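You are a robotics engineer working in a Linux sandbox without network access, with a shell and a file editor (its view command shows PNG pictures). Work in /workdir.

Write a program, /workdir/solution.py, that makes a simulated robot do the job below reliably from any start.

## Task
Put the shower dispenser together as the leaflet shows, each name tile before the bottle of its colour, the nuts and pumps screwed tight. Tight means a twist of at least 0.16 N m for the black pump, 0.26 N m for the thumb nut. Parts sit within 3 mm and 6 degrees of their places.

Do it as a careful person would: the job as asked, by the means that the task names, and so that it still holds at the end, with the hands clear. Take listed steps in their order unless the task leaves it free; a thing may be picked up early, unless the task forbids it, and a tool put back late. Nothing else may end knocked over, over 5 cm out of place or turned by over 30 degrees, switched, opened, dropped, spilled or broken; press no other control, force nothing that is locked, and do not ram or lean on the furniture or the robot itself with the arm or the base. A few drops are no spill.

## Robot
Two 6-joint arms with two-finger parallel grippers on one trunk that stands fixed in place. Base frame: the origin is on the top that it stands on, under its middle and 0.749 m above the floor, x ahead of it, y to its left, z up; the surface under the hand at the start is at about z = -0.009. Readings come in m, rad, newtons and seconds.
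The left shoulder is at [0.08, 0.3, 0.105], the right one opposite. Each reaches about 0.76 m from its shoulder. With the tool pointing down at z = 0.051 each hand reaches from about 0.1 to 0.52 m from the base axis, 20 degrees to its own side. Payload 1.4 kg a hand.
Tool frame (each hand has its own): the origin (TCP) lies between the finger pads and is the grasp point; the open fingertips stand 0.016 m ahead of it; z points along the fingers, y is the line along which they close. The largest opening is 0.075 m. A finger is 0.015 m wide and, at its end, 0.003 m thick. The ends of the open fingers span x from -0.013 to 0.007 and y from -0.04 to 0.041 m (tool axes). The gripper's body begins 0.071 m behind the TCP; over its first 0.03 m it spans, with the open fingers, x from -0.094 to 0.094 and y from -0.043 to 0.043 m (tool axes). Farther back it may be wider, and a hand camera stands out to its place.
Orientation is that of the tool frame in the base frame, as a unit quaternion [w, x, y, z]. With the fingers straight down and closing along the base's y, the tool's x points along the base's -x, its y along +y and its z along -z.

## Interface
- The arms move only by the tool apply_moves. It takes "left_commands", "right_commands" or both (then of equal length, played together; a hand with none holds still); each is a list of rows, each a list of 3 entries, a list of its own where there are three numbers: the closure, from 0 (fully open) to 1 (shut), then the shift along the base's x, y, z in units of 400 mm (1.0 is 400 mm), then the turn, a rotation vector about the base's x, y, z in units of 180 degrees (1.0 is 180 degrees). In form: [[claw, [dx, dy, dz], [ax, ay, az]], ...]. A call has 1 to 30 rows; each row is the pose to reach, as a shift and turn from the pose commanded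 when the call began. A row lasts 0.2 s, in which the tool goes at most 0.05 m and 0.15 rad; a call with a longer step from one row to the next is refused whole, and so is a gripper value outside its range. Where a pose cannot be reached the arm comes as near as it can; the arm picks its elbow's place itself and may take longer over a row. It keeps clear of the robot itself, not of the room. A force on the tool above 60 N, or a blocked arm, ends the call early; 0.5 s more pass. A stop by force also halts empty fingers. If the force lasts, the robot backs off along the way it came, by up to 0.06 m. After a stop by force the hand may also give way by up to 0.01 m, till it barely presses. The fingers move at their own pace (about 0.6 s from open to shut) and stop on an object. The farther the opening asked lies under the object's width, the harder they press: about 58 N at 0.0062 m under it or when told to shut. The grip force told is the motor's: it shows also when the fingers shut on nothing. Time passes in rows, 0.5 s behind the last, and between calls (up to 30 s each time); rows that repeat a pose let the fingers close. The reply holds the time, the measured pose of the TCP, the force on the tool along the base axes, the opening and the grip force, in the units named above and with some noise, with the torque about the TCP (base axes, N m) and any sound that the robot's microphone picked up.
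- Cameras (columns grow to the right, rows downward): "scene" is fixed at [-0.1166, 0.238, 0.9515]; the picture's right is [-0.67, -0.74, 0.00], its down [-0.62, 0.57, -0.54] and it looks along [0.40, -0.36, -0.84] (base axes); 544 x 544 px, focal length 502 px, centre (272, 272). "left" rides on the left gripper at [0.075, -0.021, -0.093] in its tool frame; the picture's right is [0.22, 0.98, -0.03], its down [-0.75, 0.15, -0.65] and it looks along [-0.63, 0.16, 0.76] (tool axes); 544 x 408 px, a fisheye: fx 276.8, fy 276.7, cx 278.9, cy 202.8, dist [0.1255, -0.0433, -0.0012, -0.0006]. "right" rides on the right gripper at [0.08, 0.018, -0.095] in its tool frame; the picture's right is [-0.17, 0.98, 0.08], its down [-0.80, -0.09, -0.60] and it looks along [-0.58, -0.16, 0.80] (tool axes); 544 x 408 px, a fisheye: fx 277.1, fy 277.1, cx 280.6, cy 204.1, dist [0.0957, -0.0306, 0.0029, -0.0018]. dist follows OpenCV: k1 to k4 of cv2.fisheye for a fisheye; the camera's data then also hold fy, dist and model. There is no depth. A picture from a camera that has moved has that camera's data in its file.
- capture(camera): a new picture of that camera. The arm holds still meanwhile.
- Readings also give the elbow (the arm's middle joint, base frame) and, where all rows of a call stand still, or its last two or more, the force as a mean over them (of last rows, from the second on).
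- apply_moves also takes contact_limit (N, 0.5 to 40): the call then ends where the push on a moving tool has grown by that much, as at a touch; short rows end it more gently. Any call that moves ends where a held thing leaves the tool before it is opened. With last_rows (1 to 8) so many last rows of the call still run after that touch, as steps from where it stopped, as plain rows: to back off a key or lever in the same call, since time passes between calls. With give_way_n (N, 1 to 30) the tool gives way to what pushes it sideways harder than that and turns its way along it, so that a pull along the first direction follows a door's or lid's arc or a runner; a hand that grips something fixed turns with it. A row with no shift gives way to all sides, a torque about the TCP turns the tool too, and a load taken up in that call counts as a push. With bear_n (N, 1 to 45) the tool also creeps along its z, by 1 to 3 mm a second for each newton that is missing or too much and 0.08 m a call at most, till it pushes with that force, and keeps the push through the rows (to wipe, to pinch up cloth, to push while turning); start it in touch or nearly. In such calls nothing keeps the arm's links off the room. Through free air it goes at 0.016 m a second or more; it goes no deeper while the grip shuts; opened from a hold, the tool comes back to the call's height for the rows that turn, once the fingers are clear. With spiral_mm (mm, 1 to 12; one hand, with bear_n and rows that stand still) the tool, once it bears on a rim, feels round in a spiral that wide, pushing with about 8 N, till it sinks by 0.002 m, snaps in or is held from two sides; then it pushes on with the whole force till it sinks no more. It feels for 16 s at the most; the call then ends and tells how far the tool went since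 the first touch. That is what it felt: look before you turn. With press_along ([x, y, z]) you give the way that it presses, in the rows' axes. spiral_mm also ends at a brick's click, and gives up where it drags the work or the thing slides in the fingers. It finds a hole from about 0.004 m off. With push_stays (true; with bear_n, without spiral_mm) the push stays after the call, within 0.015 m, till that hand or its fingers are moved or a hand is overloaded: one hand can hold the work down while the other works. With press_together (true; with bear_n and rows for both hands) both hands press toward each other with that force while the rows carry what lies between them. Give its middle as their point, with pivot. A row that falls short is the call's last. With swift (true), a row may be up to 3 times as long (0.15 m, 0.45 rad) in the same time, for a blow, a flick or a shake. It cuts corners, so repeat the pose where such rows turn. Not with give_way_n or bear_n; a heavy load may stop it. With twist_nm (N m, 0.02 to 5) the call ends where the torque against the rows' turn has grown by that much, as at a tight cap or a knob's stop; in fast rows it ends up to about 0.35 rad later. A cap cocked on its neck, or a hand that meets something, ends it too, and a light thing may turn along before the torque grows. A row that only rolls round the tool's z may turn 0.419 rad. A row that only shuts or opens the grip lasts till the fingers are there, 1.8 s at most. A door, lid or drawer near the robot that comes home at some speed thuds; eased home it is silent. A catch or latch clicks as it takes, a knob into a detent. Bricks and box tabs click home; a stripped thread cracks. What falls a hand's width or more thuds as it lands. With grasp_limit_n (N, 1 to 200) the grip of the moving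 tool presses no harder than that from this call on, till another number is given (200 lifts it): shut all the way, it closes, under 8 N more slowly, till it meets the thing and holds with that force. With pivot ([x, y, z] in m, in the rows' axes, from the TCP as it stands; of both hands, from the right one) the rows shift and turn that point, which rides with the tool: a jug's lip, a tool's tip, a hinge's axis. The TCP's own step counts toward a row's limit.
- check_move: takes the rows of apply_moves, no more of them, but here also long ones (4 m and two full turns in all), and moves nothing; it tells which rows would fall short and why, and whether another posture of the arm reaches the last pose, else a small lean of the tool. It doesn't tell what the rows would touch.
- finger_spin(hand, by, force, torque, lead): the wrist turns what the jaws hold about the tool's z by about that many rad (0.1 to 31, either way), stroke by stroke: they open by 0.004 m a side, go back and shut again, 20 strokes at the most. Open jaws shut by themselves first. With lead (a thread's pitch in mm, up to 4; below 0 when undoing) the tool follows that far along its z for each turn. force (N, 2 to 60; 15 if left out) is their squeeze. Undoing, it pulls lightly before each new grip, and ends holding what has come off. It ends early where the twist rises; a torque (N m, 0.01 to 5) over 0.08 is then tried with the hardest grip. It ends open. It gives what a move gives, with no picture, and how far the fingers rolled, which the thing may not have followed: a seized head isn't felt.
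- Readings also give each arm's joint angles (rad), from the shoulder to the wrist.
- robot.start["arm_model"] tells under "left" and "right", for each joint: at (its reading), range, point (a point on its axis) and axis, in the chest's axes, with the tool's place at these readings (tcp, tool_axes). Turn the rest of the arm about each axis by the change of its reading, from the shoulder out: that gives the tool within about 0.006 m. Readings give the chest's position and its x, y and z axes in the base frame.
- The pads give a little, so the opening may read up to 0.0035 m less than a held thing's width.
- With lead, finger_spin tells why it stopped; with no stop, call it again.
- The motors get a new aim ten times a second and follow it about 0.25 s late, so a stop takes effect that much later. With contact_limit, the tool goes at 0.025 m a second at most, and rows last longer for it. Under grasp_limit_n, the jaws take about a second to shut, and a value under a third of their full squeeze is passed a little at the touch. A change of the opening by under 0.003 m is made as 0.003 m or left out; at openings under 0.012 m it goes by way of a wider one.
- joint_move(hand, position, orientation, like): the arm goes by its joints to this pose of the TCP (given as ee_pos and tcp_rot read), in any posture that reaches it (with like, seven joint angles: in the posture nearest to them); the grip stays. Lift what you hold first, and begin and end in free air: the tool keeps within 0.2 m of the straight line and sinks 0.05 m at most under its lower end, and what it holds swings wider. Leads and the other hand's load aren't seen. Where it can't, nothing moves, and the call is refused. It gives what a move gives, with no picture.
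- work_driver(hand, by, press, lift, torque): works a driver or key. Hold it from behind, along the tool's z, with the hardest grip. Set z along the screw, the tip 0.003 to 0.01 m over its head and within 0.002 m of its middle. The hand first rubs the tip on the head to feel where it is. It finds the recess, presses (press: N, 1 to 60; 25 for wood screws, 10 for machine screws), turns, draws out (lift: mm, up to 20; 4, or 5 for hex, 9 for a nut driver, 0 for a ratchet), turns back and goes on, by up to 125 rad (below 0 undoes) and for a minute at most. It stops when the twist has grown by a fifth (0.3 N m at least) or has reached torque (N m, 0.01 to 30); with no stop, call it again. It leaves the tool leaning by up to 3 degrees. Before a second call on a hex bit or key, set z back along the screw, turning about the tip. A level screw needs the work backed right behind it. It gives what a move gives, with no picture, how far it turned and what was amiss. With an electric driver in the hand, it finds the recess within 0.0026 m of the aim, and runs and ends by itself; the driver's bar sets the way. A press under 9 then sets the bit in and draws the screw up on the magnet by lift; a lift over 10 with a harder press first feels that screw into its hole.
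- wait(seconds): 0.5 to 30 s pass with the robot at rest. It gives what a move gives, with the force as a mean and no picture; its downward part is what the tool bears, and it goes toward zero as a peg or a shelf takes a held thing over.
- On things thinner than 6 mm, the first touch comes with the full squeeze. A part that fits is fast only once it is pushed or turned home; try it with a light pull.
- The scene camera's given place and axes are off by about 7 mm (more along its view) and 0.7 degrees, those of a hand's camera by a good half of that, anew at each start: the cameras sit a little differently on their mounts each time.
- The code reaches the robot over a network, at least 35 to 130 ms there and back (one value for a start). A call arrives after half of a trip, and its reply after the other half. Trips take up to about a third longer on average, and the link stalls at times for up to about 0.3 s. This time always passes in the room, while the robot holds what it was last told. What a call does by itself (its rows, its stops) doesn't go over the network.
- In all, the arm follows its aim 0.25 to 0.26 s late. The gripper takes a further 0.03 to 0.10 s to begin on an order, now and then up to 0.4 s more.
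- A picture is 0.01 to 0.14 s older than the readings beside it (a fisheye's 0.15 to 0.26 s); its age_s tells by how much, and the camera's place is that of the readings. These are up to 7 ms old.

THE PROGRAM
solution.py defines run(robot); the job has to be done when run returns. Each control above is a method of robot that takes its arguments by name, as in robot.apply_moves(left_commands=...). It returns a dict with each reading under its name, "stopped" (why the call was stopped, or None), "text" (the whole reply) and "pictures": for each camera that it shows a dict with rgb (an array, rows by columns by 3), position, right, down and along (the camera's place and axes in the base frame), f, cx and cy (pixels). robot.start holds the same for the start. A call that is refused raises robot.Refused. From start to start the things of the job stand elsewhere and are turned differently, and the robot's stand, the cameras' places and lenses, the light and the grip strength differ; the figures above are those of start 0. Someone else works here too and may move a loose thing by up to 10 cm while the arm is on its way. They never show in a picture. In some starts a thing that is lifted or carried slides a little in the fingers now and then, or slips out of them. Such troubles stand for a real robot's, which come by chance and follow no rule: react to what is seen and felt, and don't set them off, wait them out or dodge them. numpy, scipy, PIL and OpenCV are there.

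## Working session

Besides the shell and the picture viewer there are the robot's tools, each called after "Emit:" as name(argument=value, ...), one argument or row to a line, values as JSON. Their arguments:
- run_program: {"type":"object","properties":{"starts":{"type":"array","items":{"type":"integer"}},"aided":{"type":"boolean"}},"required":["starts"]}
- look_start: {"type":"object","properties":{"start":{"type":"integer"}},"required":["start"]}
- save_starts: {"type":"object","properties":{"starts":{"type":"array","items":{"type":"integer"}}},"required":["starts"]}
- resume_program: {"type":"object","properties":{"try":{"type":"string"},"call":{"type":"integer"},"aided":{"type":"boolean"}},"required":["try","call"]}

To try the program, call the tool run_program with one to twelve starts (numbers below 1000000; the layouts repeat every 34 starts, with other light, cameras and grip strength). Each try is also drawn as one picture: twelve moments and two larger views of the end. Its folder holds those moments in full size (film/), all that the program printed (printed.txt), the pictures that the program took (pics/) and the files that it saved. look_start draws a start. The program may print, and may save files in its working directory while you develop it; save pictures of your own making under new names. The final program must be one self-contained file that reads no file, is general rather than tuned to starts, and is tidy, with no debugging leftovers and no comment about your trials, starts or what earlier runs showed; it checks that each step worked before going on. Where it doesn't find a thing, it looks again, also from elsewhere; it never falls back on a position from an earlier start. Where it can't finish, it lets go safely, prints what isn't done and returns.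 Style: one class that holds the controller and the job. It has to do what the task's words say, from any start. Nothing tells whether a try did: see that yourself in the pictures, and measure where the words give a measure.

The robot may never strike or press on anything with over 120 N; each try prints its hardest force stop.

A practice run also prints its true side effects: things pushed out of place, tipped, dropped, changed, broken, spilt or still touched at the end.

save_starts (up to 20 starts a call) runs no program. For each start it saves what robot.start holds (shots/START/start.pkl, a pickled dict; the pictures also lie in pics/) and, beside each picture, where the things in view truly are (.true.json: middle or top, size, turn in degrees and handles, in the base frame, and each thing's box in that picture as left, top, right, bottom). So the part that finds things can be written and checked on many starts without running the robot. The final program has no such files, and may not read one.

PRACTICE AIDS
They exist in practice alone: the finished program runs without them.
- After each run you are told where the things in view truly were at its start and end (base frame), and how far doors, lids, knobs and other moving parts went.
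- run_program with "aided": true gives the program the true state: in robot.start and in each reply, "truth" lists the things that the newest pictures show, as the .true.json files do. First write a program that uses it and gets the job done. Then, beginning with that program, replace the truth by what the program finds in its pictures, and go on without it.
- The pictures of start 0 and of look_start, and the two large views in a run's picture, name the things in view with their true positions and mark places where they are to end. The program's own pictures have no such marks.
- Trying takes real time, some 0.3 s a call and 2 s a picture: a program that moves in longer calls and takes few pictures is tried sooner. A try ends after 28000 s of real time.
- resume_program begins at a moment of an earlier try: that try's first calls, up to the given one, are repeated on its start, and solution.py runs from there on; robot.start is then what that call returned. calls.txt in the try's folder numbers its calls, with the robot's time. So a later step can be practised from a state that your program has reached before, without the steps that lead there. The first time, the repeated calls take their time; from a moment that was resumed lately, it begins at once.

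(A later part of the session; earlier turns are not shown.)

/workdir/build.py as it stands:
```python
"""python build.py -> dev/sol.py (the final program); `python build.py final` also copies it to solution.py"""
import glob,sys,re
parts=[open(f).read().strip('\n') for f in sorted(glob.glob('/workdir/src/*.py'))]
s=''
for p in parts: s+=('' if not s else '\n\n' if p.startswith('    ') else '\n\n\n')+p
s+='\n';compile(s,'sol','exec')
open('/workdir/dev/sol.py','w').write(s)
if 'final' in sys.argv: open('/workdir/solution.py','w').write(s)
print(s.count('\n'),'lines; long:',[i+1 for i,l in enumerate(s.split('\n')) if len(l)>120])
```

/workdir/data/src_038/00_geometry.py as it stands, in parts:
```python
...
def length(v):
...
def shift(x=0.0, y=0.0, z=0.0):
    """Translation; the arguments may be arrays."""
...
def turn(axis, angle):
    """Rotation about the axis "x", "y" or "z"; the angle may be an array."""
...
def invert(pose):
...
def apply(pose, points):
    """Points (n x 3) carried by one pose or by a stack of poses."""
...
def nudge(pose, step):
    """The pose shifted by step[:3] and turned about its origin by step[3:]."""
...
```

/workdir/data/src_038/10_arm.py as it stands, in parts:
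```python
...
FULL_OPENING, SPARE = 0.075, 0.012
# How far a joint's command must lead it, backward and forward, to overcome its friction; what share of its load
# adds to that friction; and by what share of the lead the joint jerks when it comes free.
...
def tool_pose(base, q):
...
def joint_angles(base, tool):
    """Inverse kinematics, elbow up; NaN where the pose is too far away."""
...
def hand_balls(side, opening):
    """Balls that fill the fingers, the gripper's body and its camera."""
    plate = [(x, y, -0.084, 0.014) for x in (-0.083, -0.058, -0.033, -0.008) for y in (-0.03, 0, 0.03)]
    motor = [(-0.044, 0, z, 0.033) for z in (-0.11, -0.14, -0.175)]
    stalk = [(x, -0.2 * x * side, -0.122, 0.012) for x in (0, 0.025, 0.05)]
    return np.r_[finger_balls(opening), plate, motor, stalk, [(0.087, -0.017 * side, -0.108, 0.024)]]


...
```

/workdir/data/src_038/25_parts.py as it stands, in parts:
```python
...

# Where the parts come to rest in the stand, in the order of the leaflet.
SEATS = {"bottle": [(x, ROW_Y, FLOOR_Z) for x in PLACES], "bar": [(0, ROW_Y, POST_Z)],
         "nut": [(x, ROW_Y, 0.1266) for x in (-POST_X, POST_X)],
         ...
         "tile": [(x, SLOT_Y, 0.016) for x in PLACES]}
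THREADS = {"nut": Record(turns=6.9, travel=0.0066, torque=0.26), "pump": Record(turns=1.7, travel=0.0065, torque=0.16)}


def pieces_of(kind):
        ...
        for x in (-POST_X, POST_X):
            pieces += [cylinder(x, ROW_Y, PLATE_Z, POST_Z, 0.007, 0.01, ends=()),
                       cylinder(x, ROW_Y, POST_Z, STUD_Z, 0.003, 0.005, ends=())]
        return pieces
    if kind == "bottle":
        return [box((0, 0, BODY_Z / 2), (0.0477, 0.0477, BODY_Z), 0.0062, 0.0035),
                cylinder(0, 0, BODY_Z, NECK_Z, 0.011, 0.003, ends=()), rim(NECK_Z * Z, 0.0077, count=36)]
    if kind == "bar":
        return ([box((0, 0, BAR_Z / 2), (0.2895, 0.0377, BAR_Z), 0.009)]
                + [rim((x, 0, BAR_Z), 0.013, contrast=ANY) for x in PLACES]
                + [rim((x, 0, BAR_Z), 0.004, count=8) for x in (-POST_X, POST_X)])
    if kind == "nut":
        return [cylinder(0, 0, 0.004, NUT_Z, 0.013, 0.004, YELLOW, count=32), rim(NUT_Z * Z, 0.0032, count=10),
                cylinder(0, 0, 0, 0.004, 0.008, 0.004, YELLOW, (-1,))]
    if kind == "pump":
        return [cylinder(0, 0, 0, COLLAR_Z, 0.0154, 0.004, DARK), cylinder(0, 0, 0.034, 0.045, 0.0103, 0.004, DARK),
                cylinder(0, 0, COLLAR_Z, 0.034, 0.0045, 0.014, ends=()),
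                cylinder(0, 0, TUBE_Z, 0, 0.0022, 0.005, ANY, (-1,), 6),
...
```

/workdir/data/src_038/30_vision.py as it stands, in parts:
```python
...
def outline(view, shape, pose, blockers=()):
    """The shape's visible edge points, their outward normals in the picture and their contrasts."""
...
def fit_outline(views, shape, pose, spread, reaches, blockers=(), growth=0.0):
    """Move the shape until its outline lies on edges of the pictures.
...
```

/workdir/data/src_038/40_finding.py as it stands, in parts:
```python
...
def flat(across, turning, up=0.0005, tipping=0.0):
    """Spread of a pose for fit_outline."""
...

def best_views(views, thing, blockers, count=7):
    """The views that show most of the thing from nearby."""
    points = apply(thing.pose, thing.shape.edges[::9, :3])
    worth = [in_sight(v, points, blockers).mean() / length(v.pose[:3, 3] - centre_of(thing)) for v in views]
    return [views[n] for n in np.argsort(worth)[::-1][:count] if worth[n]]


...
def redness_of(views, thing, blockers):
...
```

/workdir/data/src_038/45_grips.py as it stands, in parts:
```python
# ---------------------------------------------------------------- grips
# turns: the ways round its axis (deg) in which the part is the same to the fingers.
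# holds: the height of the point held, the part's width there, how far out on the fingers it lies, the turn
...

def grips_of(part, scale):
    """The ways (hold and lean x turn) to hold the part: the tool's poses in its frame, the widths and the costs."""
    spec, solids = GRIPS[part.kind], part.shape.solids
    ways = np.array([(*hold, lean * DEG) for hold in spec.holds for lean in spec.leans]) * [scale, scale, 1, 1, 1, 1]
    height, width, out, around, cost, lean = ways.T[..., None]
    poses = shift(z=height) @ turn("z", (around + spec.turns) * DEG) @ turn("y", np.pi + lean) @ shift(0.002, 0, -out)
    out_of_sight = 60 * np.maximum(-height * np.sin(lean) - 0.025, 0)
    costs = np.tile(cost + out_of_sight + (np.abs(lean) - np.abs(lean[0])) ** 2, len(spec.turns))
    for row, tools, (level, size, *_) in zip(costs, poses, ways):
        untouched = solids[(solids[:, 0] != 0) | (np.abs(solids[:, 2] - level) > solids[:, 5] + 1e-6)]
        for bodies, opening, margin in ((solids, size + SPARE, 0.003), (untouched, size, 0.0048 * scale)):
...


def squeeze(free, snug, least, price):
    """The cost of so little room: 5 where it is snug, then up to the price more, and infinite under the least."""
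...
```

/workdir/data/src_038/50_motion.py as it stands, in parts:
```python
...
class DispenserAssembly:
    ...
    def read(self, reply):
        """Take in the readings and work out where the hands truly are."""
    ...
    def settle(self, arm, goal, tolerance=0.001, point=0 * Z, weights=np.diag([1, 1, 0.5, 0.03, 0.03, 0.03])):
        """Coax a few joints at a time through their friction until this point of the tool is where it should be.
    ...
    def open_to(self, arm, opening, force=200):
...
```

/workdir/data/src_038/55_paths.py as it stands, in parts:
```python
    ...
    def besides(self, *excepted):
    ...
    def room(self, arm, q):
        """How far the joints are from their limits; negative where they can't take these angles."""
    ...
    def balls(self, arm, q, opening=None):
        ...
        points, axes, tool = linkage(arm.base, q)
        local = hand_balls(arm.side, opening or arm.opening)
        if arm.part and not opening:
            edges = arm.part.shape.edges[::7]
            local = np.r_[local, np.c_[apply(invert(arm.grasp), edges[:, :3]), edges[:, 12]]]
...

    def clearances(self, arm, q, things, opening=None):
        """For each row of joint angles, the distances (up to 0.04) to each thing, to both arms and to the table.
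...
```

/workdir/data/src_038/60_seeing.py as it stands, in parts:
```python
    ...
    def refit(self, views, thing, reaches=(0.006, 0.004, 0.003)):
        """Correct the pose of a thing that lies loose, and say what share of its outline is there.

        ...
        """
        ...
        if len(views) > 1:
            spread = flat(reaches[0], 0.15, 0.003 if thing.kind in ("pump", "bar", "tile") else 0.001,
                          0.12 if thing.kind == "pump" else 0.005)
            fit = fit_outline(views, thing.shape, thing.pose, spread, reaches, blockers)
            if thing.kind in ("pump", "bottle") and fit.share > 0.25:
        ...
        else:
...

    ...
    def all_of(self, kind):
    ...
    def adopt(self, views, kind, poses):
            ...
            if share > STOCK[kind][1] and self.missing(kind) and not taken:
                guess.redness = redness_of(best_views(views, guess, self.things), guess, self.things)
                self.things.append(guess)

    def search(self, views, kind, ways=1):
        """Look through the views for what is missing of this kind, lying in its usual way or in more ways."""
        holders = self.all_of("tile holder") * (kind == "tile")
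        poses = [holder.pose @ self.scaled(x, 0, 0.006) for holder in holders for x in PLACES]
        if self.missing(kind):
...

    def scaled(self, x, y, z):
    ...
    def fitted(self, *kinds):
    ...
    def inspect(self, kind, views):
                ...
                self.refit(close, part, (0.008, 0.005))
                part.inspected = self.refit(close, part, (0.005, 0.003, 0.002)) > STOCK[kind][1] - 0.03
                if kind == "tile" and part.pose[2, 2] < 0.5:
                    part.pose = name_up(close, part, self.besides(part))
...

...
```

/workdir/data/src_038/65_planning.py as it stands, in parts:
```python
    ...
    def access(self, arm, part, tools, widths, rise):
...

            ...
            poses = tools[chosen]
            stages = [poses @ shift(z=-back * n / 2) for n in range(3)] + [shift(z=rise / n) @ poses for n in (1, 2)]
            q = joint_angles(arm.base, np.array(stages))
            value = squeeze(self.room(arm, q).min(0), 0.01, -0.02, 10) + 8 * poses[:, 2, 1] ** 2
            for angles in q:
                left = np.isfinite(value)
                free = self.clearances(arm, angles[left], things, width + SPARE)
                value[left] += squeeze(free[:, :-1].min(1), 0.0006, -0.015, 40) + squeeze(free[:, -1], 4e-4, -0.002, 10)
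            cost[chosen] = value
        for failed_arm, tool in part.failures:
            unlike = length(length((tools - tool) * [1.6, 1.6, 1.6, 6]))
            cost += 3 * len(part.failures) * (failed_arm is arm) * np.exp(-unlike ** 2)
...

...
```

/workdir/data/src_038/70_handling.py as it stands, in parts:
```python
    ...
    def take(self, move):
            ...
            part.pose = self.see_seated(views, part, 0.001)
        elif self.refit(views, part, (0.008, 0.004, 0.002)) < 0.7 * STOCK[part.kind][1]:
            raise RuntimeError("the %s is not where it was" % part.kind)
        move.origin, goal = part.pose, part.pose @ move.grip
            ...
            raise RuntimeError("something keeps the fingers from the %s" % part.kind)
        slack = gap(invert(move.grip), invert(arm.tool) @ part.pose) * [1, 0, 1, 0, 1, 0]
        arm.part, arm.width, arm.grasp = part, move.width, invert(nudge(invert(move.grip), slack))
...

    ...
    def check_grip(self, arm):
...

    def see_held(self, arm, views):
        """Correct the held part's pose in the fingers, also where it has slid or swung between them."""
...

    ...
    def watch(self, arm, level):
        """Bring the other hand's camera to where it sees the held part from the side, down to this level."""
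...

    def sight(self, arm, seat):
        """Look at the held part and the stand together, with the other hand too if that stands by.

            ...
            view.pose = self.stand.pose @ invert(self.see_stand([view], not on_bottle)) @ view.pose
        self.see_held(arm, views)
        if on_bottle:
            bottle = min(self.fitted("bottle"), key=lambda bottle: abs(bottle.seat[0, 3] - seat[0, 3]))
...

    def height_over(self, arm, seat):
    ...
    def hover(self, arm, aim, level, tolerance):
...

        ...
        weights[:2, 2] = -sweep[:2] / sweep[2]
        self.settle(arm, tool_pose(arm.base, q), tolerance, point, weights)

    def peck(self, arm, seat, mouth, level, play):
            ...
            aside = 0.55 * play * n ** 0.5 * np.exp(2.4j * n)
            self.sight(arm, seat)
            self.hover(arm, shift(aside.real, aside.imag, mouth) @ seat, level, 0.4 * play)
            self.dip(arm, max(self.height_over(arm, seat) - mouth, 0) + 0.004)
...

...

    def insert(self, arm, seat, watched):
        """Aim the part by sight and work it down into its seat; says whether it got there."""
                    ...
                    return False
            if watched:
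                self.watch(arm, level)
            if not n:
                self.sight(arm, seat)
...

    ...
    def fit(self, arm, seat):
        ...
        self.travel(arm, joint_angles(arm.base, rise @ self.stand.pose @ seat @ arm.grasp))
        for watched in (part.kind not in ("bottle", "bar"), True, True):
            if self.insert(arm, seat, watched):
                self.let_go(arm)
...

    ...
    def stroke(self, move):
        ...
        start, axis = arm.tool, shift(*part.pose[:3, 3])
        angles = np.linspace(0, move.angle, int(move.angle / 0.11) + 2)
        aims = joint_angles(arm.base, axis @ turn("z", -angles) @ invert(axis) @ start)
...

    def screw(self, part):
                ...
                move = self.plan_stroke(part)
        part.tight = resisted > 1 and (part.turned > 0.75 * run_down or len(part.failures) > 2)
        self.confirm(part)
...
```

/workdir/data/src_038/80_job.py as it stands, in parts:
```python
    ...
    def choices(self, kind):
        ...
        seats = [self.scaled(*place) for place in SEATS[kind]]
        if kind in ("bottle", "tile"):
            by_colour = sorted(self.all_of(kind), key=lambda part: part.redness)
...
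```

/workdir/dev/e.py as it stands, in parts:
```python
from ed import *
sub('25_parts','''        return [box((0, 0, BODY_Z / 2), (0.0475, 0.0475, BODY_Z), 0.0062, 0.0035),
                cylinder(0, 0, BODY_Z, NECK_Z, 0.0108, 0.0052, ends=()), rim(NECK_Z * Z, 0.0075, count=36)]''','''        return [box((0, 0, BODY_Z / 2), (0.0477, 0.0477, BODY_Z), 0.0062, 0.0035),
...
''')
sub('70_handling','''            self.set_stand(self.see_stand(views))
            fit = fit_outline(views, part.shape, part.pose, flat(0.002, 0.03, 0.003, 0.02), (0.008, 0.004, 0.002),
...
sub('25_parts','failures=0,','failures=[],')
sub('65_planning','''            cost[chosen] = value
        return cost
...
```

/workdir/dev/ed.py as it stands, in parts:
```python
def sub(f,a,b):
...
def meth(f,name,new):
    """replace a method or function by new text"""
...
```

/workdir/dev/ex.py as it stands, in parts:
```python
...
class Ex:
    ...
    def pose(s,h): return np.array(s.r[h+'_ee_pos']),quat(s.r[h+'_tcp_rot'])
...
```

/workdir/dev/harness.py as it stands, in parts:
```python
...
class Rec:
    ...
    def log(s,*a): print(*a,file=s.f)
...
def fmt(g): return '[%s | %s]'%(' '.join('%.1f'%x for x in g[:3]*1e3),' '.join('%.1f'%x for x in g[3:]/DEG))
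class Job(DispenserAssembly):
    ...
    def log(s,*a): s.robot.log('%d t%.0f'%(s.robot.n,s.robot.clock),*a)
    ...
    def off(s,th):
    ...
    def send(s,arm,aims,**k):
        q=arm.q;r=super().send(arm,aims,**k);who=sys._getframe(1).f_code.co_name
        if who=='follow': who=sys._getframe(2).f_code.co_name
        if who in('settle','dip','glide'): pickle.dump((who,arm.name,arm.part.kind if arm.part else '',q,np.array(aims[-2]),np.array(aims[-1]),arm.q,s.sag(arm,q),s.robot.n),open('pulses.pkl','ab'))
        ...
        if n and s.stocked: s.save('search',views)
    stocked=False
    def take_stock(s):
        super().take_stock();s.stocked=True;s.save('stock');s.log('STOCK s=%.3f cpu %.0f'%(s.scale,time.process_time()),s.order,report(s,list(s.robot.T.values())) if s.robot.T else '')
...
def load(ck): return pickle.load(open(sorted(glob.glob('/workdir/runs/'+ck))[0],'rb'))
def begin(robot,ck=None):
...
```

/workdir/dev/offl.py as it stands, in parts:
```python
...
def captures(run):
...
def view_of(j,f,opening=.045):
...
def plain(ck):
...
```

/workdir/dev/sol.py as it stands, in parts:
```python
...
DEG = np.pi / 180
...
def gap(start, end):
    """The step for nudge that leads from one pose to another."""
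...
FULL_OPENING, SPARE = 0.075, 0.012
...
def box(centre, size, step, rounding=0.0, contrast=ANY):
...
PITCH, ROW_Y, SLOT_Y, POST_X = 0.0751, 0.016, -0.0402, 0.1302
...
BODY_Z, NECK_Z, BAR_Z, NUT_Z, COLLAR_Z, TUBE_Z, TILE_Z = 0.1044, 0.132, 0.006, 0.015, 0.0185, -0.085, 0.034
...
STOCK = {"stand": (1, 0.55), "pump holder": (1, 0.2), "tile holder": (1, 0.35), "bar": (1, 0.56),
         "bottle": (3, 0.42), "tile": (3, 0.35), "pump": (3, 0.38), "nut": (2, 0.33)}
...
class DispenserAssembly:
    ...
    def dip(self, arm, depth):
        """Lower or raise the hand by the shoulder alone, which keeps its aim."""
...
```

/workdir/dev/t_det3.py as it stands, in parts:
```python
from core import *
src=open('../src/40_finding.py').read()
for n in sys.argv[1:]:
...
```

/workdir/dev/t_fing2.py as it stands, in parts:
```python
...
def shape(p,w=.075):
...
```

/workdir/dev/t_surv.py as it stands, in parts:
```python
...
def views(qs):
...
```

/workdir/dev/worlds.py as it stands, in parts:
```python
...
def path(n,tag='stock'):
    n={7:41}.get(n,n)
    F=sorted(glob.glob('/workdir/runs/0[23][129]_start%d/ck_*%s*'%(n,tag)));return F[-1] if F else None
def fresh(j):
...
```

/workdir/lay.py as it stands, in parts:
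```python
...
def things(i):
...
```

```bash
cd /workdir/dev; cat > /tmp/e1.py <<'EOF'
from ed import *
# 1 tile edge-on
sub('45_grips','''    costs = np.tile(cost + out_of_sight + (np.abs(lean) - np.abs(lean[0])) ** 2, len(spec.turns))
''','''    edge_on = 12 * np.maximum(1 - np.abs(lean / DEG - 36) / 35, 0) * (part.kind == "tile") * (around > 0)
    costs = np.tile(cost + out_of_sight + edge_on + (np.abs(lean) - np.abs(lean[0])) ** 2, len(spec.turns))
''')
# 2 see_held
meth('70_handling','see_held','''
    def see_held(self, arm, views, anew=True):
        """Correct the held part's pose in the fingers; anew, also where it has clearly slid or swung between them."""
        self.check_grip(arm)
        part, axes, blockers = arm.part, arm.tool[:3, :3], self.besides(arm.part)
        steps = np.kron(np.eye(2), axes)
        steps[:3, 3:] = np.cross(axes.T, part.pose[:3, 3] - arm.tool[:3, 3]).T
        lone = sum(shows(view, part, blockers) for view in views) < 2
        wobble = {"bottle": 0.01 * (not lone), "tile": 0.03}.get(part.kind, 0.01)
        spread = steps * [0.001, 0.0005, 0.001, wobble, 0.02, wobble]
        slides = {(x, 0, z, 0, 0, 0): 1.6 for x in (0, -4, 4, -8, 8) for z in (0, -4, 4, 8)}
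        slides |= {(0, 0, 0, 0, swing, 0): 1.6 for swing in (-12, -8, -4, 4, 8, 12)}
        slides |= {(*-sunk * axes[2] * [1, 0, 1], 0, 0, 0): min(sunk, 1)
                   for sunk in np.arange(0, min(21, 300 * part.shape.radius), 4)}
        fits = [(fit_outline(views, part.shape, nudge(part.pose, spread @ slide), spread, (0.004, 0.002, 0.001),
                             blockers, 0.02), doubt) for slide, doubt in slides.items() if anew or not doubt]
        best = fits[np.argmax([fit.share - doubt * (0.8 / (fit.count + 1) ** 0.5 + 0.13 * lone)
                               for fit, doubt in fits])][0]
        part.pose, arm.grasp = best.pose, invert(best.pose) @ arm.tool
        return best.share
''')
sub('40_finding','''def best_views(views, thing, blockers, count=7):''','''def shows(view, thing, blockers):
    return len(outline(view, thing.shape, thing.pose, blockers).points) > 10


def best_views(views, thing, blockers, count=7):''')
sub('70_handling','def sight(self, arm, seat):','def sight(self, arm, seat, anew=True):')
sub('70_handling','''        self.see_held(arm, views)
        if on_bottle:''','''        self.see_held(arm, views, anew)
        if on_bottle:''')
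sub('70_handling','''                self.sight(arm, seat)
                if self.height_over(arm, seat) < inside:''','''                self.sight(arm, seat, False)
                if self.height_over(arm, seat) < inside:''')
sub('70_handling','def insert(self, arm, seat, watched):','def insert(self, arm, seat):')
sub('70_handling','''            if watched:
                self.watch(arm, level)
''','''            self.watch(arm, level)
''')
sub('70_handling','''        for watched in (part.kind not in ("bottle", "bar"), True, True):
            if self.insert(arm, seat, watched):''','''        for _ in range(3):
            if self.insert(arm, seat):''')
# 3 hand model
sub('10_arm','''    motor = [(-0.044''','''    racks = [(-0.097, y, -0.068, 0.009) for y in (-0.02, 0, 0.02)]
    motor = [(-0.044''')
sub('10_arm','plate, motor, stalk,','plate, racks, motor, stalk,')
sub('55_paths','''        local = hand_balls(arm.side, opening or arm.opening)
''','''        local = hand_balls(arm.side, opening or arm.opening)
        local[:, 3] += TILT_DOUBT * np.maximum(-local[:, 2], 0)
''')
sub('10_arm','''# How far a joint's command''','''# By how much the hand may be tilted against what is known.
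TILT_DOUBT = 0.025
# How far a joint's command''')
sub('65_planning','''            stages = [poses @ shift(z=-back * n / 2) for n in range(3)] + [shift(z=rise / n) @ poses for n in (1, 2)]
            q = joint_angles(arm.base, np.array(stages))
            value = squeeze(self.room(arm, q).min(0), 0.01, -0.02, 10) + 8 * poses[:, 2, 1] ** 2
            for angles in q:
                left = np.isfinite(value)
                free = self.clearances(arm, angles[left], things, width + SPARE)
                value[left] += squeeze(free[:, :-1].min(1), 0.0006, -0.015, 40) + squeeze(free[:, -1], 4e-4, -0.002, 10)
''','''            stages = [poses @ shift(z=-back * n / 2) for n in range(3)]
            stages += [shift(z=height) @ poses for height in {0, 0.2 * rise, 0.45 * rise, rise}]
            q = joint_angles(arm.base, np.array(stages))
            value = squeeze(self.room(arm, q).min(0), 0.01, -0.02, 10) + 8 * poses[:, 2, 1] ** 2
            for n, angles in enumerate(q):
                left = np.isfinite(value)
                free = self.clearances(arm, angles[left], things, width + SPARE * (n < 3))
                value[left] += 5 / len(q) * (squeeze(free[:, :-1].min(1), 0.0006, -0.015, 40)
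                                             + squeeze(free[:, -1], 0.0004, -0.002, 10))
''')
# 4 hover
sub('70_handling','''        self.settle(arm, tool_pose(arm.base, q), tolerance, point, weights)
''','''        goal = tool_pose(arm.base, q)
        self.settle(arm, goal, tolerance, point, weights)
        if length((apply(goal, point) - apply(arm.tool, point))[0] * [1, 1, 0.5]) > 0.0075:
            raise RuntimeError("something keeps the %s from its place" % arm.part.kind)
''')
# 5 bar
sub('25_parts','''        return ([box((0, 0, BAR_Z / 2), (0.2895, 0.0377, BAR_Z), 0.009)]
''','''        strips = ((0, 0.0159, 0.2895, 0.0059), (PITCH / 2, 0, 0.049, 0.026), (0.1164, 0, 0.0567, 0.026))
        solids = [box((k * x, k * y, BAR_Z / 2), (*size, BAR_Z), 1)[0] for x, y, *size in strips for k in (1, -1)]
        return ([(np.vstack(solids), box((0, 0, BAR_Z / 2), (0.2895, 0.0377, BAR_Z), 0.009)[1])]
''')
# 6 threads
sub('25_parts','''THREADS = {"nut": Record(turns=6.9, travel=0.0066, torque=0.26), "pump": Record(turns=1.7, travel=0.0065, torque=0.16)}
''','''# For what is screwed: its turns and its travel till it is home, the twist that it needs, and its turn in each row.
THREADS = {"nut": Record(turns=6.3, travel=0.0066, torque=0.26, pace=0.11),
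           "pump": Record(turns=2.0, travel=0.0065, torque=0.16, pace=0.07)}
''')
sub('70_handling','int(move.angle / 0.11) + 2)','int(move.angle / thread.pace) + 2)[:30]')
sub('70_handling','part.turned > 0.75 * run_down','part.turned > 0.7 * run_down')
EOF
python /tmp/e1.py 2>&1 || (cp /tmp/e1.py e1.py; python e1.py); cd ..; python build.py; tail -8 data/plan_038.txt; cat dev/core.py | head -60; cat dev/offl.py
```

```text
Traceback (most recent call last):
  File "/tmp/e1.py", line 1, in <module>
    from ed import *
ModuleNotFoundError: No module named 'ed'
1892 lines; long: []
24 |bot r2 r2 r4 |bar r10/2 |nut r3(6) r4(6) |pum r5(6) r10* r4(6) r10* r4(6) |til r3 r3 r3 21s 
25 |bot l2 l2 l3 |bar l7 |nut l4(7) r4(6) |pum r5(7) l4(6) r20* r4(8) |til l3 l7* r2 l7* l3 21s 
26 |bot r2 r2 l6* r2 |bar r6 |nut r4(6) r4(6) |pum r7(6) r15* r4(6) r29* r5(9) |til r3 r11/3 r14/6f 24s 
     pump take [ 0.4  -0.31][inf, 22.0] fit [ 0.32 -0.23][1.0, 2.0]
27 |bot l2 l3 l4 |bar l7 |nut l3(6) r3(6) |pum l4(8) r5(6) r6(6) |til l6 l7* l2 l8* l3 15s 
28 |bot r2 r2 r3 |bar r6 |nut r4(6) r5(6) |pum r5(6) r5(11) r184* l4(6) |til l3 l3 l7* r3 17s 
     pump take [ 0.55 -0.46][inf, 176.0] fit [ 0.34 -0.23][1.0, 1.0]
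29 |bot l2 l2 l3 |bar l8 |nut l3(6) r4(6) |pum r14* r4(6) r17* r4(10) r12* r4(6) |til l3 l7* l2 l8* l3 33s 
import os
os.environ.setdefault('OPENBLAS_NUM_THREADS','1')
import glob,pickle,sys,time,json
sys.path.insert(0,'/workdir/dev')
from sol import *
import sol
from mont import mont
cv2.setNumThreads(1)
np.set_printoptions(precision=3,suppress=True,linewidth=170)
def gam(im,g=.7): return (255*(im/255.)**g).astype(np.uint8)
def overlay(view,items,size=400,pad=12,blockers=(),box_=None):
    tr=[outline(view,s,p,blockers) for s,p in items]
    P=np.vstack([t.pixels for t in tr]+[np.zeros((0,2))])
    if box_ is not None: lo,hi=np.array(box_[0],float),np.array(box_[1],float)
    elif len(P)<2: lo,hi=np.zeros(2),np.array([544.,408])
    else: lo,hi=P.min(0)-pad,P.max(0)+pad
    k=size/max(hi-lo);c=(lo+hi)/2
    M=np.array([[k,0,size/2-k*c[0]],[0,k,size/2-k*c[1]]])
    im=gam(cv2.warpAffine(np.ascontiguousarray(view.rgb[...,::-1]),M,(size,size),flags=cv2.INTER_CUBIC))
    for t in tr:
        for p,a in zip(t.pixels,agreement(t)): cv2.circle(im,tuple(np.round((k*p+M[:,2])*4).astype(int)),5,(0,int(255*a),int(255*(1-a))),-1,cv2.LINE_AA,2)
    return im
KEY={'stand':'stand','pump holder':'pump holder','tile holder':'tile holder','bar':'locking','bottle':'bottle','tile':'name tile','pump':'black pump','nut':'nut'}
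def report(j,T,V=None):
    o=[]
    for k in STOCK:
        TT=[t for t in T if KEY[k] in t['name']];s=k+':'
        for th in j.all_of(k):
            if not TT: s+=' ?';continue
            t=min(TT,key=lambda t:length(centre_of(th)[:2]-t['centre'][:2]));s+=' %.0f'%(1e3*length(centre_of(th)[:2]-t['centre'][:2]))
            if V: s+='(%.2f)'%j.refit(V,th)
            if k in('bottle','tile') and not j.missing(k) and ('teal','cream','orange')[sum(x.redness<th.redness for x in j.all_of(k))] not in t['name']: s+='COLOUR!'
        o.append(s+' MISSING'*j.missing(k))
    return ' '.join(o)
from harness import *
def captures(run):
    C=[int(l.split()[0]) for l in open('/workdir/runs/%s/calls.txt'%run) if 'capture' in l]
    F=sorted(glob.glob('/workdir/runs/%s/pics/*.png'%run),key=lambda f:int(f.split('/')[-1].split('_')[0]))
    return dict(zip(C,F[-len(C):]))
def view_of(j,f,opening=.045):
    p=json.load(open(f[:-3]+'json'));p['rgb']=cv2.imread(f)[...,::-1];arm=j.arms['right' in f]
    v=make_view(p);r=joint_angles(arm.stated_base,v.pose@invert(arm.stated_camera))
    v.arm,v.opening,v.reading=arm,opening,r;v.pose=tool_pose(arm.base,r+error_terms(r,0)@arm.trim[JOINT_TRIMS])@arm.camera
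    v.free,v.blockers=free_mask(v),[];return v
def plain(ck):
    j,n,T=load(ck);j.__class__=DispenserAssembly
    for a in j.arms: a.drag=0.
    for t in j.things:
        if not isinstance(t.failures,list): t.failures=[]
    return j,n,T
```

```bash
cd /workdir/dev; cat > t_x.py <<'EOF'
from offl import *
for f in sorted(glob.glob('/workdir/runs/03[78]_start*/ck_*stock*')):
    j,n,T=pickle.load(open(f,'rb'));T=list(T.values())
    H=[t for t in T if 'tile holder' in t['name']][0];tl=[t for t in T if 'name tile' in t['name']]
    print(f.split('/')[3],'s %.2f'%j.scale,'holder z',[round(h.pose[2,3]*1e3,1) for h in j.all_of('tile holder')],'tiles',[round(t.pose[2,3]*1e3,1) for t in j.all_of('tile')],'true',[round(1e3*(t['foot_top_z'][0]-H['foot_top_z'][0])) for t in tl],'red',sorted(round(t.redness,2) for t in j.all_of('tile')),sorted(round(t.redness,2) for t in j.all_of('bottle')))
EOF
python t_x.py | sed 's/np.float64//g; s/[()]//g'
```

```text
037_start1 s 1.01 holder z [0.2] tiles [5.6, 6.2, 5.4] true [6, 6, 6] red [-0.46, 0.1, 0.52] [-0.69, 0.09, 0.53]
037_start16 s 0.94 holder z [0.7] tiles [5.8, 5.1, 6.2] true [6, 6, 6] red [-0.25, 0.09, 0.47] [-0.8, 0.07, 0.59]
037_start33 s 1.03 holder z [-0.3] tiles [5.7, 6.0, 5.9] true [6, 6, 6] red [-0.5, -0.01, 0.48] [-0.71, 0.03, 0.61]
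037_start4 s 1.00 holder z [-1.1] tiles [5.9, 5.2, 4.9] true [6, 6, 6] red [-0.42, 0.1, 0.5] [-0.69, 0.14, 0.62]
038_start1 s 1.01 holder z [-0.9] tiles [5.4, 5.2, 5.8] true [6, 6, 6] red [-0.44, 0.09, 0.51] [-0.71, 0.09, 0.54]
038_start10 s 1.08 holder z [1.2] tiles [7.5, 7.1, 6.8] true [7, 7, 7] red [-0.41, 0.15, 0.59] [-0.72, 0.15, 0.7]
038_start11 s 0.99 holder z [0.2] tiles [5.8, 5.7, 5.9] true [6, 6, 6] red [-0.25, 0.09, 0.49] [-0.71, 0.05, 0.54]
038_start12 s 0.98 holder z [0.7] tiles [6.7, 4.7, 6.4] true [6, 6, 6] red [-0.33, 0.04, 0.54] [-0.83, 0.08, 0.64]
038_start13 s 1.00 holder z [-0.6] tiles [5.6, 5.6, 5.9] true [6, 6, 6] red [-0.42, 0.12, 0.5] [-0.78, 0.13, 0.73]
038_start16 s 0.94 holder z [-0.1] tiles [4.8, 5.0, 4.4] true [6, 6, 6] red [-0.22, 0.09, 0.47] [-0.79, 0.06, 0.59]
038_start2 s 0.96 holder z [0.1] tiles [5.8, 5.3, 5.1] true [6, 6, 6] red [-0.35, 0.05, 0.46] [-0.87, 0.06, 0.54]
038_start33 s 1.03 holder z [-0.4] tiles [5.8, 5.8, 5.7] true [6, 6, 6] red [-0.43, -0.01, 0.49] [-0.71, 0.03, 0.62]
038_start5 s 1.02 holder z [-0.1] tiles [5.9, 6.2, 5.6] true [6, 6, 6] red [-0.31, 0.13, 0.61] [-0.81, 0.1, 0.64]
038_start6 s 1.00 holder z [1.1] tiles [5.6, 5.7, 5.2] true [6, 6, 6] red [-0.47, 0.02, 0.46] [-0.85, 0.03, 0.52]
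038_start8 s 1.01 holder z [-0.1] tiles [5.8, 5.4, 5.7] true [6, 6, 6] red [-0.37, 0.04, 0.41] [-0.83, 0.06, 0.53]
038_start9 s 0.97 holder z [0.2] tiles [5.7, 5.8, 5.3] true [5, 5, 5] red [-0.33, 0.08, 0.57] [-0.78, 0.04, 0.63]
```

```bash
cd /workdir/dev; rm e1.py; cat > e.py <<'EOF'
from ed import *
# 7
sub('60_seeing','''            spread = flat(reaches[0], 0.15, 0.003 if thing.kind in ("pump", "bar", "tile") else 0.001,
                          0.12 if thing.kind == "pump" else 0.005)
''','''            up = {"pump": 0.003, "bar": 0.003, "tile": 0, "tile holder": 0}.get(thing.kind, 0.001)
            spread = flat(reaches[0], 0.15, up, 0.12 if thing.kind == "pump" else 0.005)
''')
sub('60_seeing','self.scaled(x, 0, 0.006)','self.scaled(x, 0, 0.0057)')
# 8
sub('70_handling','''        elif self.refit(views, part, (0.008, 0.004, 0.002)) < 0.7 * STOCK[part.kind][1]:
''','''        elif (shows(views[0], part, self.besides(part))
              and self.refit(views, part, (0.008, 0.004, 0.002)) < 0.7 * STOCK[part.kind][1]):
''')
sub('70_handling','''        slack = gap(''','''        if part.kind == "tile" and abs(part.pose[2, 1]) > 0.9:
            self.dip(arm, 0.004)
        slack = gap(''')
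# 9
sub('60_seeing','''                part.inspected = self.refit(close, part, (0.005, 0.003, 0.002)) > STOCK[kind][1] - 0.03
''','''                together = self.refit(close, part, (0.005, 0.003, 0.002))
                singly = [fit_outline([view], part.shape, part.pose, flat(0.002, 0, 0.002), (0.003, 0.002),
                                      self.besides(part)).share for view in close]
                part.inspected = max(together + 0.03, sum(singly) / 3 - 0.1) > STOCK[kind][1]
''')
sub('60_seeing','''                guess.redness = redness_of(best_views(views, guess, self.things), guess, self.things)
                self.things.append(guess)
''','''                guess.redness = redness_of(best_views(views, guess, self.things), guess, self.things)
                if kind not in COLOURED or all(abs(twin.redness - guess.redness) > 0.15 for twin in self.all_of(kind)):
                    self.things.append(guess)
''')
sub('25_parts','''
# Where the parts come to rest''','''COLOURED = ("bottle", "tile")

# Where the parts come to rest''')
sub('80_job','if kind in ("bottle", "tile"):','if kind in COLOURED:')
# 10 tile grips
s=open('/workdir/src/45_grips.py').read()
a=s.index('# turns:');b=s.index('def grips_of')
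s=s[:a]+'''
def hold(height, width, out, cost=0.0, around=0, flip=0):
    """A place for the fingers on a part.

    It has the height of the point held, the part's width there, how far out on the fingers the point lies, a cost,
    and the turns (deg) of the fingers round the part's axis and round its front.
    """
    return height, width, out, cost, around, flip


# turns: the ways round its axis (deg) in which the part is the same to the fingers.
# leans: of the tool against the part's axis (deg), the best one first; above zero the camera is on top.
# back: how far the open hand stands off. lever: how far from its axis the part has to fit.
# mouths: where it may stick on the way down: the height over its seat, the level on the part that sticks, its play.
# tilts: by how much (deg) its top may lean to the stand's front as it goes in.
GRIPS = {
    "bottle": Record(turns=range(0, 360, 90), tilts=(0,),
                     holds=(hold(0.09, 0.0475, 0), hold(0.07, 0.0475, 0), hold(0.05, 0.0475, 0, 0.5),
                            hold(0.092, 0.0475, 0.012, 3), *(hold(0.12, 0.022, 0.007, 8, way) for way in (0, 30, 60))),
                     leans=(0, -85, -70, -55, -40, -30, -20, -10, 10, 20, 30, 45, 60, 70, 80),
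                     back=0.045, weight=0.8, lever=0.024, mouths=((0.02, 0, 0.0012),)),
    "bar": Record(turns=(0, 180), tilts=(0, 2, 4), holds=(hold(0.006, 0.038, 0.008), hold(0.006, 0.038, 0.0115, 2)),
                  leans=(0, -40, -30, -20, -10, 10, 20, 30, 40),
                  back=0.035, weight=1.5, lever=0.09, mouths=((0.026, 0, 0.0015), (0.016, 0, 0.0011))),
    "nut": Record(turns=range(0, 360, 15), tilts=(0,),
                  holds=(hold(0.0105, 0.026, 0.008), hold(0.0125, 0.026, 0.008, 0.5)),
                  leans=(0, -80, -65, -50, -40, -30, -20, -10, 10, 20, 35, 50, 65, 80),
                  back=0.035, weight=0.3, lever=0.007, mouths=((0.0034, 0, 0.001),)),
    "pump": Record(turns=range(0, 360, 12), tilts=(0,),
                   holds=(hold(0.011, 0.031, 0.007), hold(0.005, 0.031, 0.009, 1), hold(0.014, 0.031, 0.01, 0.7),
                          hold(-0.03, 0.0044, 0.008, 4), hold(-0.055, 0.0044, 0.008, 5),
                          hold(-0.078, 0.0044, 0.008, 7), hold(0.04, 0.02, 0.009, 8)),
                   leans=(-60, -130, -115, -100, -88, -80, -70, -48, -36, 36, 48, 60, 72, 84, 100, 115, 130),
                   back=0.04, weight=0.3, lever=0.01, mouths=((0.0935, TUBE_Z, 0.004), (0.0085, 0, 0.0012))),
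    "tile": Record(turns=(0, 180), tilts=(0, 3, 6),
                   holds=(hold(0.026, 0.046, 0.007, 0, 90), hold(0.03, 0.046, 0.009, 0.5, 90),
                          hold(0.027, 0.046, 0.0138, 2, 90), hold(0.028, 0.006, 0.006, 3),
                          hold(0.026, 0.046, 0.016, 6, 90), hold(0.022, 0.046, 0.018, 9, 90),
                          hold(0.017, 0.034, 0.0138, 6, 90, 90), hold(0.017, 0.034, 0.016, 8, 90, 90)),
                   leans=(-35, -115, -100, -85, -75, -60, -45, -25, -15, 0, 15, 25, 35, 45, 55, 70, 85, 100, 115),
                   back=0.035, weight=0.1, lever=0.03, mouths=((0.012, 0, 0.0009),)),
}
# How far a part is raised off the table before it is carried.
LIFT = 0.025


'''+s[b:]
open('/workdir/src/45_grips.py','w').write(s)
sub('45_grips','''    ways = np.array([(*hold, lean * DEG) for hold in spec.holds for lean in spec.leans]) * [scale, scale, 1, 1, 1, 1]
    height, width, out, around, cost, lean = ways.T[..., None]
    poses = shift(z=height) @ turn("z", (around + spec.turns) * DEG) @ turn("y", np.pi + lean) @ shift(0.002, 0, -out)
''','''    ways = np.array([(*place, lean * DEG) for place in spec.holds for lean in spec.leans])
    ways[:, :2] *= scale
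    height, width, out, cost, around, flip, lean = ways.T[..., None]
    poses = (shift(z=height) @ turn("y", flip * DEG) @ turn("z", (around + spec.turns) * DEG)
             @ turn("y", np.pi + lean) @ shift(0.002, 0, -out))
''')
EOF
python e.py; cd ..; python build.py; sed -i "s#0\[23\]\[129\]_start#0[23][1289]_start#" dev/worlds.py; tail -5 data/plan_038.txt; pgrep -af t_plan; cd dev; (python t_plan.py $(seq 0 2 33) > ../data/plan_a.txt 2>&1 &) ; python t_plan.py $(seq 1 2 33) > ../data/plan_b.txt 2>&1; sleep 20; cat ../data/plan_a.txt ../data/plan_b.txt | grep '|' | sort -n
```

```text
1912 lines; long: []
29 |bot l2 l2 l3 |bar l8 |nut l3(6) r4(6) |pum r14* r4(6) r17* r4(10) r12* r4(6) |til l3 l7* l2 l8* l3 33s 
30 |bot l2 l2 l2 |bar l6 |nut l3(6) r4(6) |pum r7(6) r11(5) r4(7) |til l7/3 l7 l7* l3 25s 
31 |bot r2 l4 r4 |bar r7 |nut r4(6) r11(6) |pum r5(6) r7(6) r8(6) |til r3 l7* r2 r8/3 15s 
32 |bot l2 r2 l3 |bar r7 |nut r3(6) r5(6) |pum l7(6) r9(6) r19* r4(6) |til l3 l4 l7* l2 23s 
33 |bot l2 l2 l10* r2 |bar l7 |nut r3(6) l5(6) |pum r4(6) l8(6) r9* r4(5) |til l3 l3 l7* l3 24s 
Still running in the background as job /tmp/bash_jobs.1000/afc57d3a6f72 (pid 13272).
```

```bash
cd /workdir; cat data/plan_a.txt data/plan_b.txt | grep '|' | sort -n; grep -hv '|' data/plan_a.txt data/plan_b.txt; pgrep -af t_plan
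```

```text
 0 |bot r2 r2 l3 |bar r8 |nut r4(6) r14(6) |pum r4(6) r5(6) r11* r5(8) |til l6 r13/6f r13/6f 22s 
 1 |bot r2 l2 r3 |bar l8 |nut r4(6) r25* l4(5) |pum r11* r5(6) r16* r6(6) r17* r5(8) |til l3 l4 l9* r4 67s 
 2 |bot l2 r2 l3 |bar l10 |nut r5(6) r5(6) |pum r5(6) r5(6) r5(12) |til l5 l7/3 l7/3 18s 
 3 |bot r2 l2 l3 |bar r8 |nut r4(6) r5(6) |pum r6(6) r6(6) r16* r5(6) |til l3 l8* r3 l10* l3 27s 
 4 |bot l2 l2 l5 |bar l8 |nut l4(6) l4(6) |pum r5(6) l5(6) l18* l5(9) |til l3 l4 l13/6f 23s 
 5 |bot l2 l2 l5 |bar r8 |nut l5(6) l6(6) |pum r5(6) l6(6) r14* r5(7) |til l3 l3 l15/6f 21s 
 6 |bot l2 l2 l3 |bar l8 |nut l4(6) l4(6) |pum r7(7) r10* r5(7) l26* r5(8) |til l8* l3 l8* l3 l11* l3 42s 
 7 |bot l2 l2 l6 |bar l8 |nut l5(6) l6(6) |pum r5(6) r6(7) l17* l5(9) |til l3 l4 l10 24s 
 8 |bot r2 r3 l6* r2 |bar r10 |nut r5(6) r5(6) |pum r4(6) r7(6) r20* l5(6) |til r3 r3 r7 36s 
 9 |bot r2 r2 r5 |bar r8 |nut r4(6) r7(6) |pum r6(6) r6(6) r9(9) |til l4 l7* l3 l8* r3 25s 
10 |bot l2 l3 l3 |bar l16/2 |nut r4(7) l5(7) |pum l5(7) l10(7) l17* l5(9) |til l3 l4 l14/6f 23s 
11 |bot r2 r2 l3 |bar r8 |nut r4(6) r6(6) |pum r6(6) r6(6) r11* l5(6) |til r3 r7 r14/6f 25s 
12 |bot l2 l3 l4 |bar r8 |nut r4(6) r7(6) |pum r5(6) r5(6) r17* r5(7) |til l8* l3 l11* l3 l11* r3 27s 
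13 |bot r2 l2 r4 |bar r8 |nut r5(6) r12* r4(6) |pum r12* l5(6) r12* r5(8) r26* l5(6) |til l3 r3 l8* r4 70s 
14 |bot r2 r2 l3 |bar r8 |nut r4(6) r5(6) |pum r12* l5(6) r5(6) r13* l5(6) |til r3 r7/3 r15/6f 28s 
15 |bot r2 l3 l5 |bar r8 |nut r4(7) r5(6) |pum r5(6) r6(7) r10* r5(7) |til l3 l7* l3 l7* l3 25s 
16 |bot l2 l2 l2 |bar l13 |nut l5(5) l6(6) |pum r5(8) r13* r5(6) r20* r5(19) |til l4 l8* r3 l15/6f 37s 
17 |bot l2 r3 r3 |bar r12 |nut r4(6) r6(6) |pum r6(6) r7(6) r29* r5(7) |til l3 r6 r14/6f 26s 
18 |bot r2 r4 r5 |bar r9 |nut r5(6) r9(6) |pum r6(6) r6(6) r8(7) |til l3 l4 r6 30s 
19 |bot l2 l2 l4 |bar l13/4 |nut l4(6) l4(6) |pum r6(8) l6(8) r15* l6(11) |til l6 l13/6f l16/6f 31s 
20 |bot l2 l2 l2 |bar l10 |nut l4(6) r5(6) |pum r6(6) l7(6) r13* r7(13) |til l4 l6 l9* l5 36s 
21 |bot l2 l2 l3 |bar l9 |nut r4(6) l6(6) |pum l6(6) r12* r5(7) r13(6) |til l4 l4 l4 34s 
22 |bot r2 l3 r3 |bar r12/2 |nut r6(6) r8(6) |pum r5(6) r12* r5(8) r46* r6(14) |til r7/3 r8/3 l8* r3 32s 
23 |bot r2 l2 r4 |bar r8 |nut r4(6) r5(6) |pum r6(6) r6(6) r12* r5(6) |til l4 r7 l8* r3 22s 
24 |bot r2 r2 r4 |bar r13/2 |nut r4(6) r5(6) |pum r6(6) r11* r4(6) r12* r5(6) |til r3 r4 r6 26s 
25 |bot l2 l2 l3 |bar l8 |nut r5(6) l5(7) |pum r5(8) l5(6) r42* r5(8) |til l3 l7* l3 l8* r3 26s 
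26 |bot r2 r2 l6* r2 |bar r8 |nut r4(6) r5(6) |pum r7(6) r17* l5(7) r36* r5(10) |til r7/3 r15/6f r15/6f 41s 
27 |bot l2 l3 l6 |bar l8 |nut l4(6) r4(6) |pum l5(8) r5(6) r6(6) |til l8* l3 r10* r3 l10* l3 21s 
28 |bot r2 r2 r3 |bar r8 |nut r4(6) r10(6) |pum r6(6) r6(11) r166* l5(6) |til l3 l4 l11* r7/3 23s 
29 |bot l2 l3 l3 |bar l9 |nut l4(6) r5(6) |pum r16* l5(6) r19* r5(10) r13* r4(6) |til l5 l8* r3 r10* r3 40s 
30 |bot l2 l2 l2 |bar l8 |nut l4(6) r5(6) |pum r8(6) r12* r5(6) r5(6) |til l8* l3 l8* l3 l10* l3 38s 
31 |bot r2 l4 r6 |bar r8 |nut r4(6) r12(6) |pum r6(6) r8(6) r13* r5(6) |til r3 l8* r3 r13/6f 25s 
32 |bot l2 r2 l3 |bar r8 |nut r4(5) r6(6) |pum l8(6) l10* l5(6) r20* r5(6) |til l4 l5 l8* l3 43s 
33 |bot l2 l2 l12* l3 |bar l8 |nut r4(6) l7(6) |pum r5(6) r10* r5(6) r11* r5(8) |til l3 l3 l7* l3 61s 
     pump take [0.43 0.12][17.0, 92.0] fit [0.32 0.16][2.0, 2.0]
     pump take [ 0.47 -0.23][inf, 37.0] fit [ 0.37 -0.28][2.0, 2.0]
     pump take [ 0.4  -0.31][inf, 25.0] fit [ 0.34 -0.37][116.0, 2.0]
     pump take [ 0.55 -0.46][inf, 157.0] fit [ 0.34 -0.23][2.0, 2.0]
     pump take [ 0.45 -0.32][inf, 12.0] fit [ 0.36 -0.22][2.0, 2.0]
     pump take [ 0.33 -0.38][inf, 20.0] fit [ 0.3  -0.28][2.0, 2.0]
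     pump take [ 0.57 -0.11][186.0, 34.0] fit [0.32 0.21][2.0, 2.0]
```

```bash
cd /workdir/dev; cat > e.py <<'EOF'
from ed import *
sub('./harness.py','''    stocked=False
''','''    drops=()
    def follow(s,arm,aims):
        key=arm.part and (arm.part.kind,len(s.fitted(arm.part.kind)))
        if key in s.drops and sys._getframe(1).f_code.co_name=='travel' and len(aims)>2:
            s.drops=[d for d in s.drops if d!=key];n=np.random.default_rng().integers(1,len(aims))
            super().follow(arm,aims[:n]);s.log('DROP',key,'row %d/%d'%(n,len(aims)),arm.part.pose[:3,3])
            s.open_to(arm,arm.width+.008);s.robot.wait(seconds=.5);s.open_to(arm,0);aims=aims[n:]
        super().follow(arm,aims)
    stocked=False
''')
sub('./harness.py',"if who=='follow': who=sys._getframe(2).f_code.co_name","if who=='follow': who=sys._getframe(3).f_code.co_name")
EOF
python e.py; cat ../data/whole_quick.py
```

```text
import sys
sys.path.insert(0,'/workdir/dev')
from harness import *
def run(robot):
    j=begin(robot);j.quick=True;j.run()
```

```bash
cd /workdir; grep -n "DROP" dev/harness.py | cut -c1-80; cat > solution.py <<'EOF'
import sys
sys.path.insert(0,'/workdir/dev')
from harness import *
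def run(robot):
    n=int(os.getcwd().split('start')[-1])
    j=begin(robot);j.quick=True;j.patience=4
    j.drops=[('tile',2)]*(n in(3,41,15,18,20,21,22))+[('pump',2)]*(n in(0,4,14,19))+[('nut',1)]*(n in(3,15,18,21))
    j.run()
EOF
cp solution.py data/whole_drop.py; rm -f STOP; cp -r src data/src_039; cd dev; cat > t_x.py <<'EOF'
from offl import *
j,n,T=plain('038_start5/ck_*take*');C=captures('038_start5');m=j.extra
arm=m.arm;arm.part,arm.width,arm.grasp=m.part,m.width,m.grip;arm.opening=m.width
ks=[k for k in C if k>n][:4]
for k in ks[1:3]:
    v=view_of(j,C[k],m.width);arm.tool=v.pose@invert(arm.camera);arm.part.pose=arm.tool@invert(arm.grasp)
    for anew in (True,False):
        p=arm.part.pose;t=time.time();print(k,j.see_held(arm,[v],anew),fmt(gap(p,arm.part.pose)),time.time()-t)
EOF
python t_x.py
```

```text
125:            super().follow(arm,aims[:n]);s.log('DROP',key,'row %d/%d'%(n,len
150 0.7902294663457714 [-2.7 3.2 -1.3 | 1.6 1.7 -0.0] 0.15491342544555664
150 0.7913815114617053 [-0.0 0.0 -0.1 | 0.1 0.1 -0.0] 0.005898952484130859
152 0.7885544726697846 [0.1 -0.1 -0.1 | -0.1 -0.1 -0.0] 0.14719605445861816
152 0.7845069865654078 [0.1 -0.1 -0.1 | -0.0 -0.0 -0.0] 0.005571842193603516
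```

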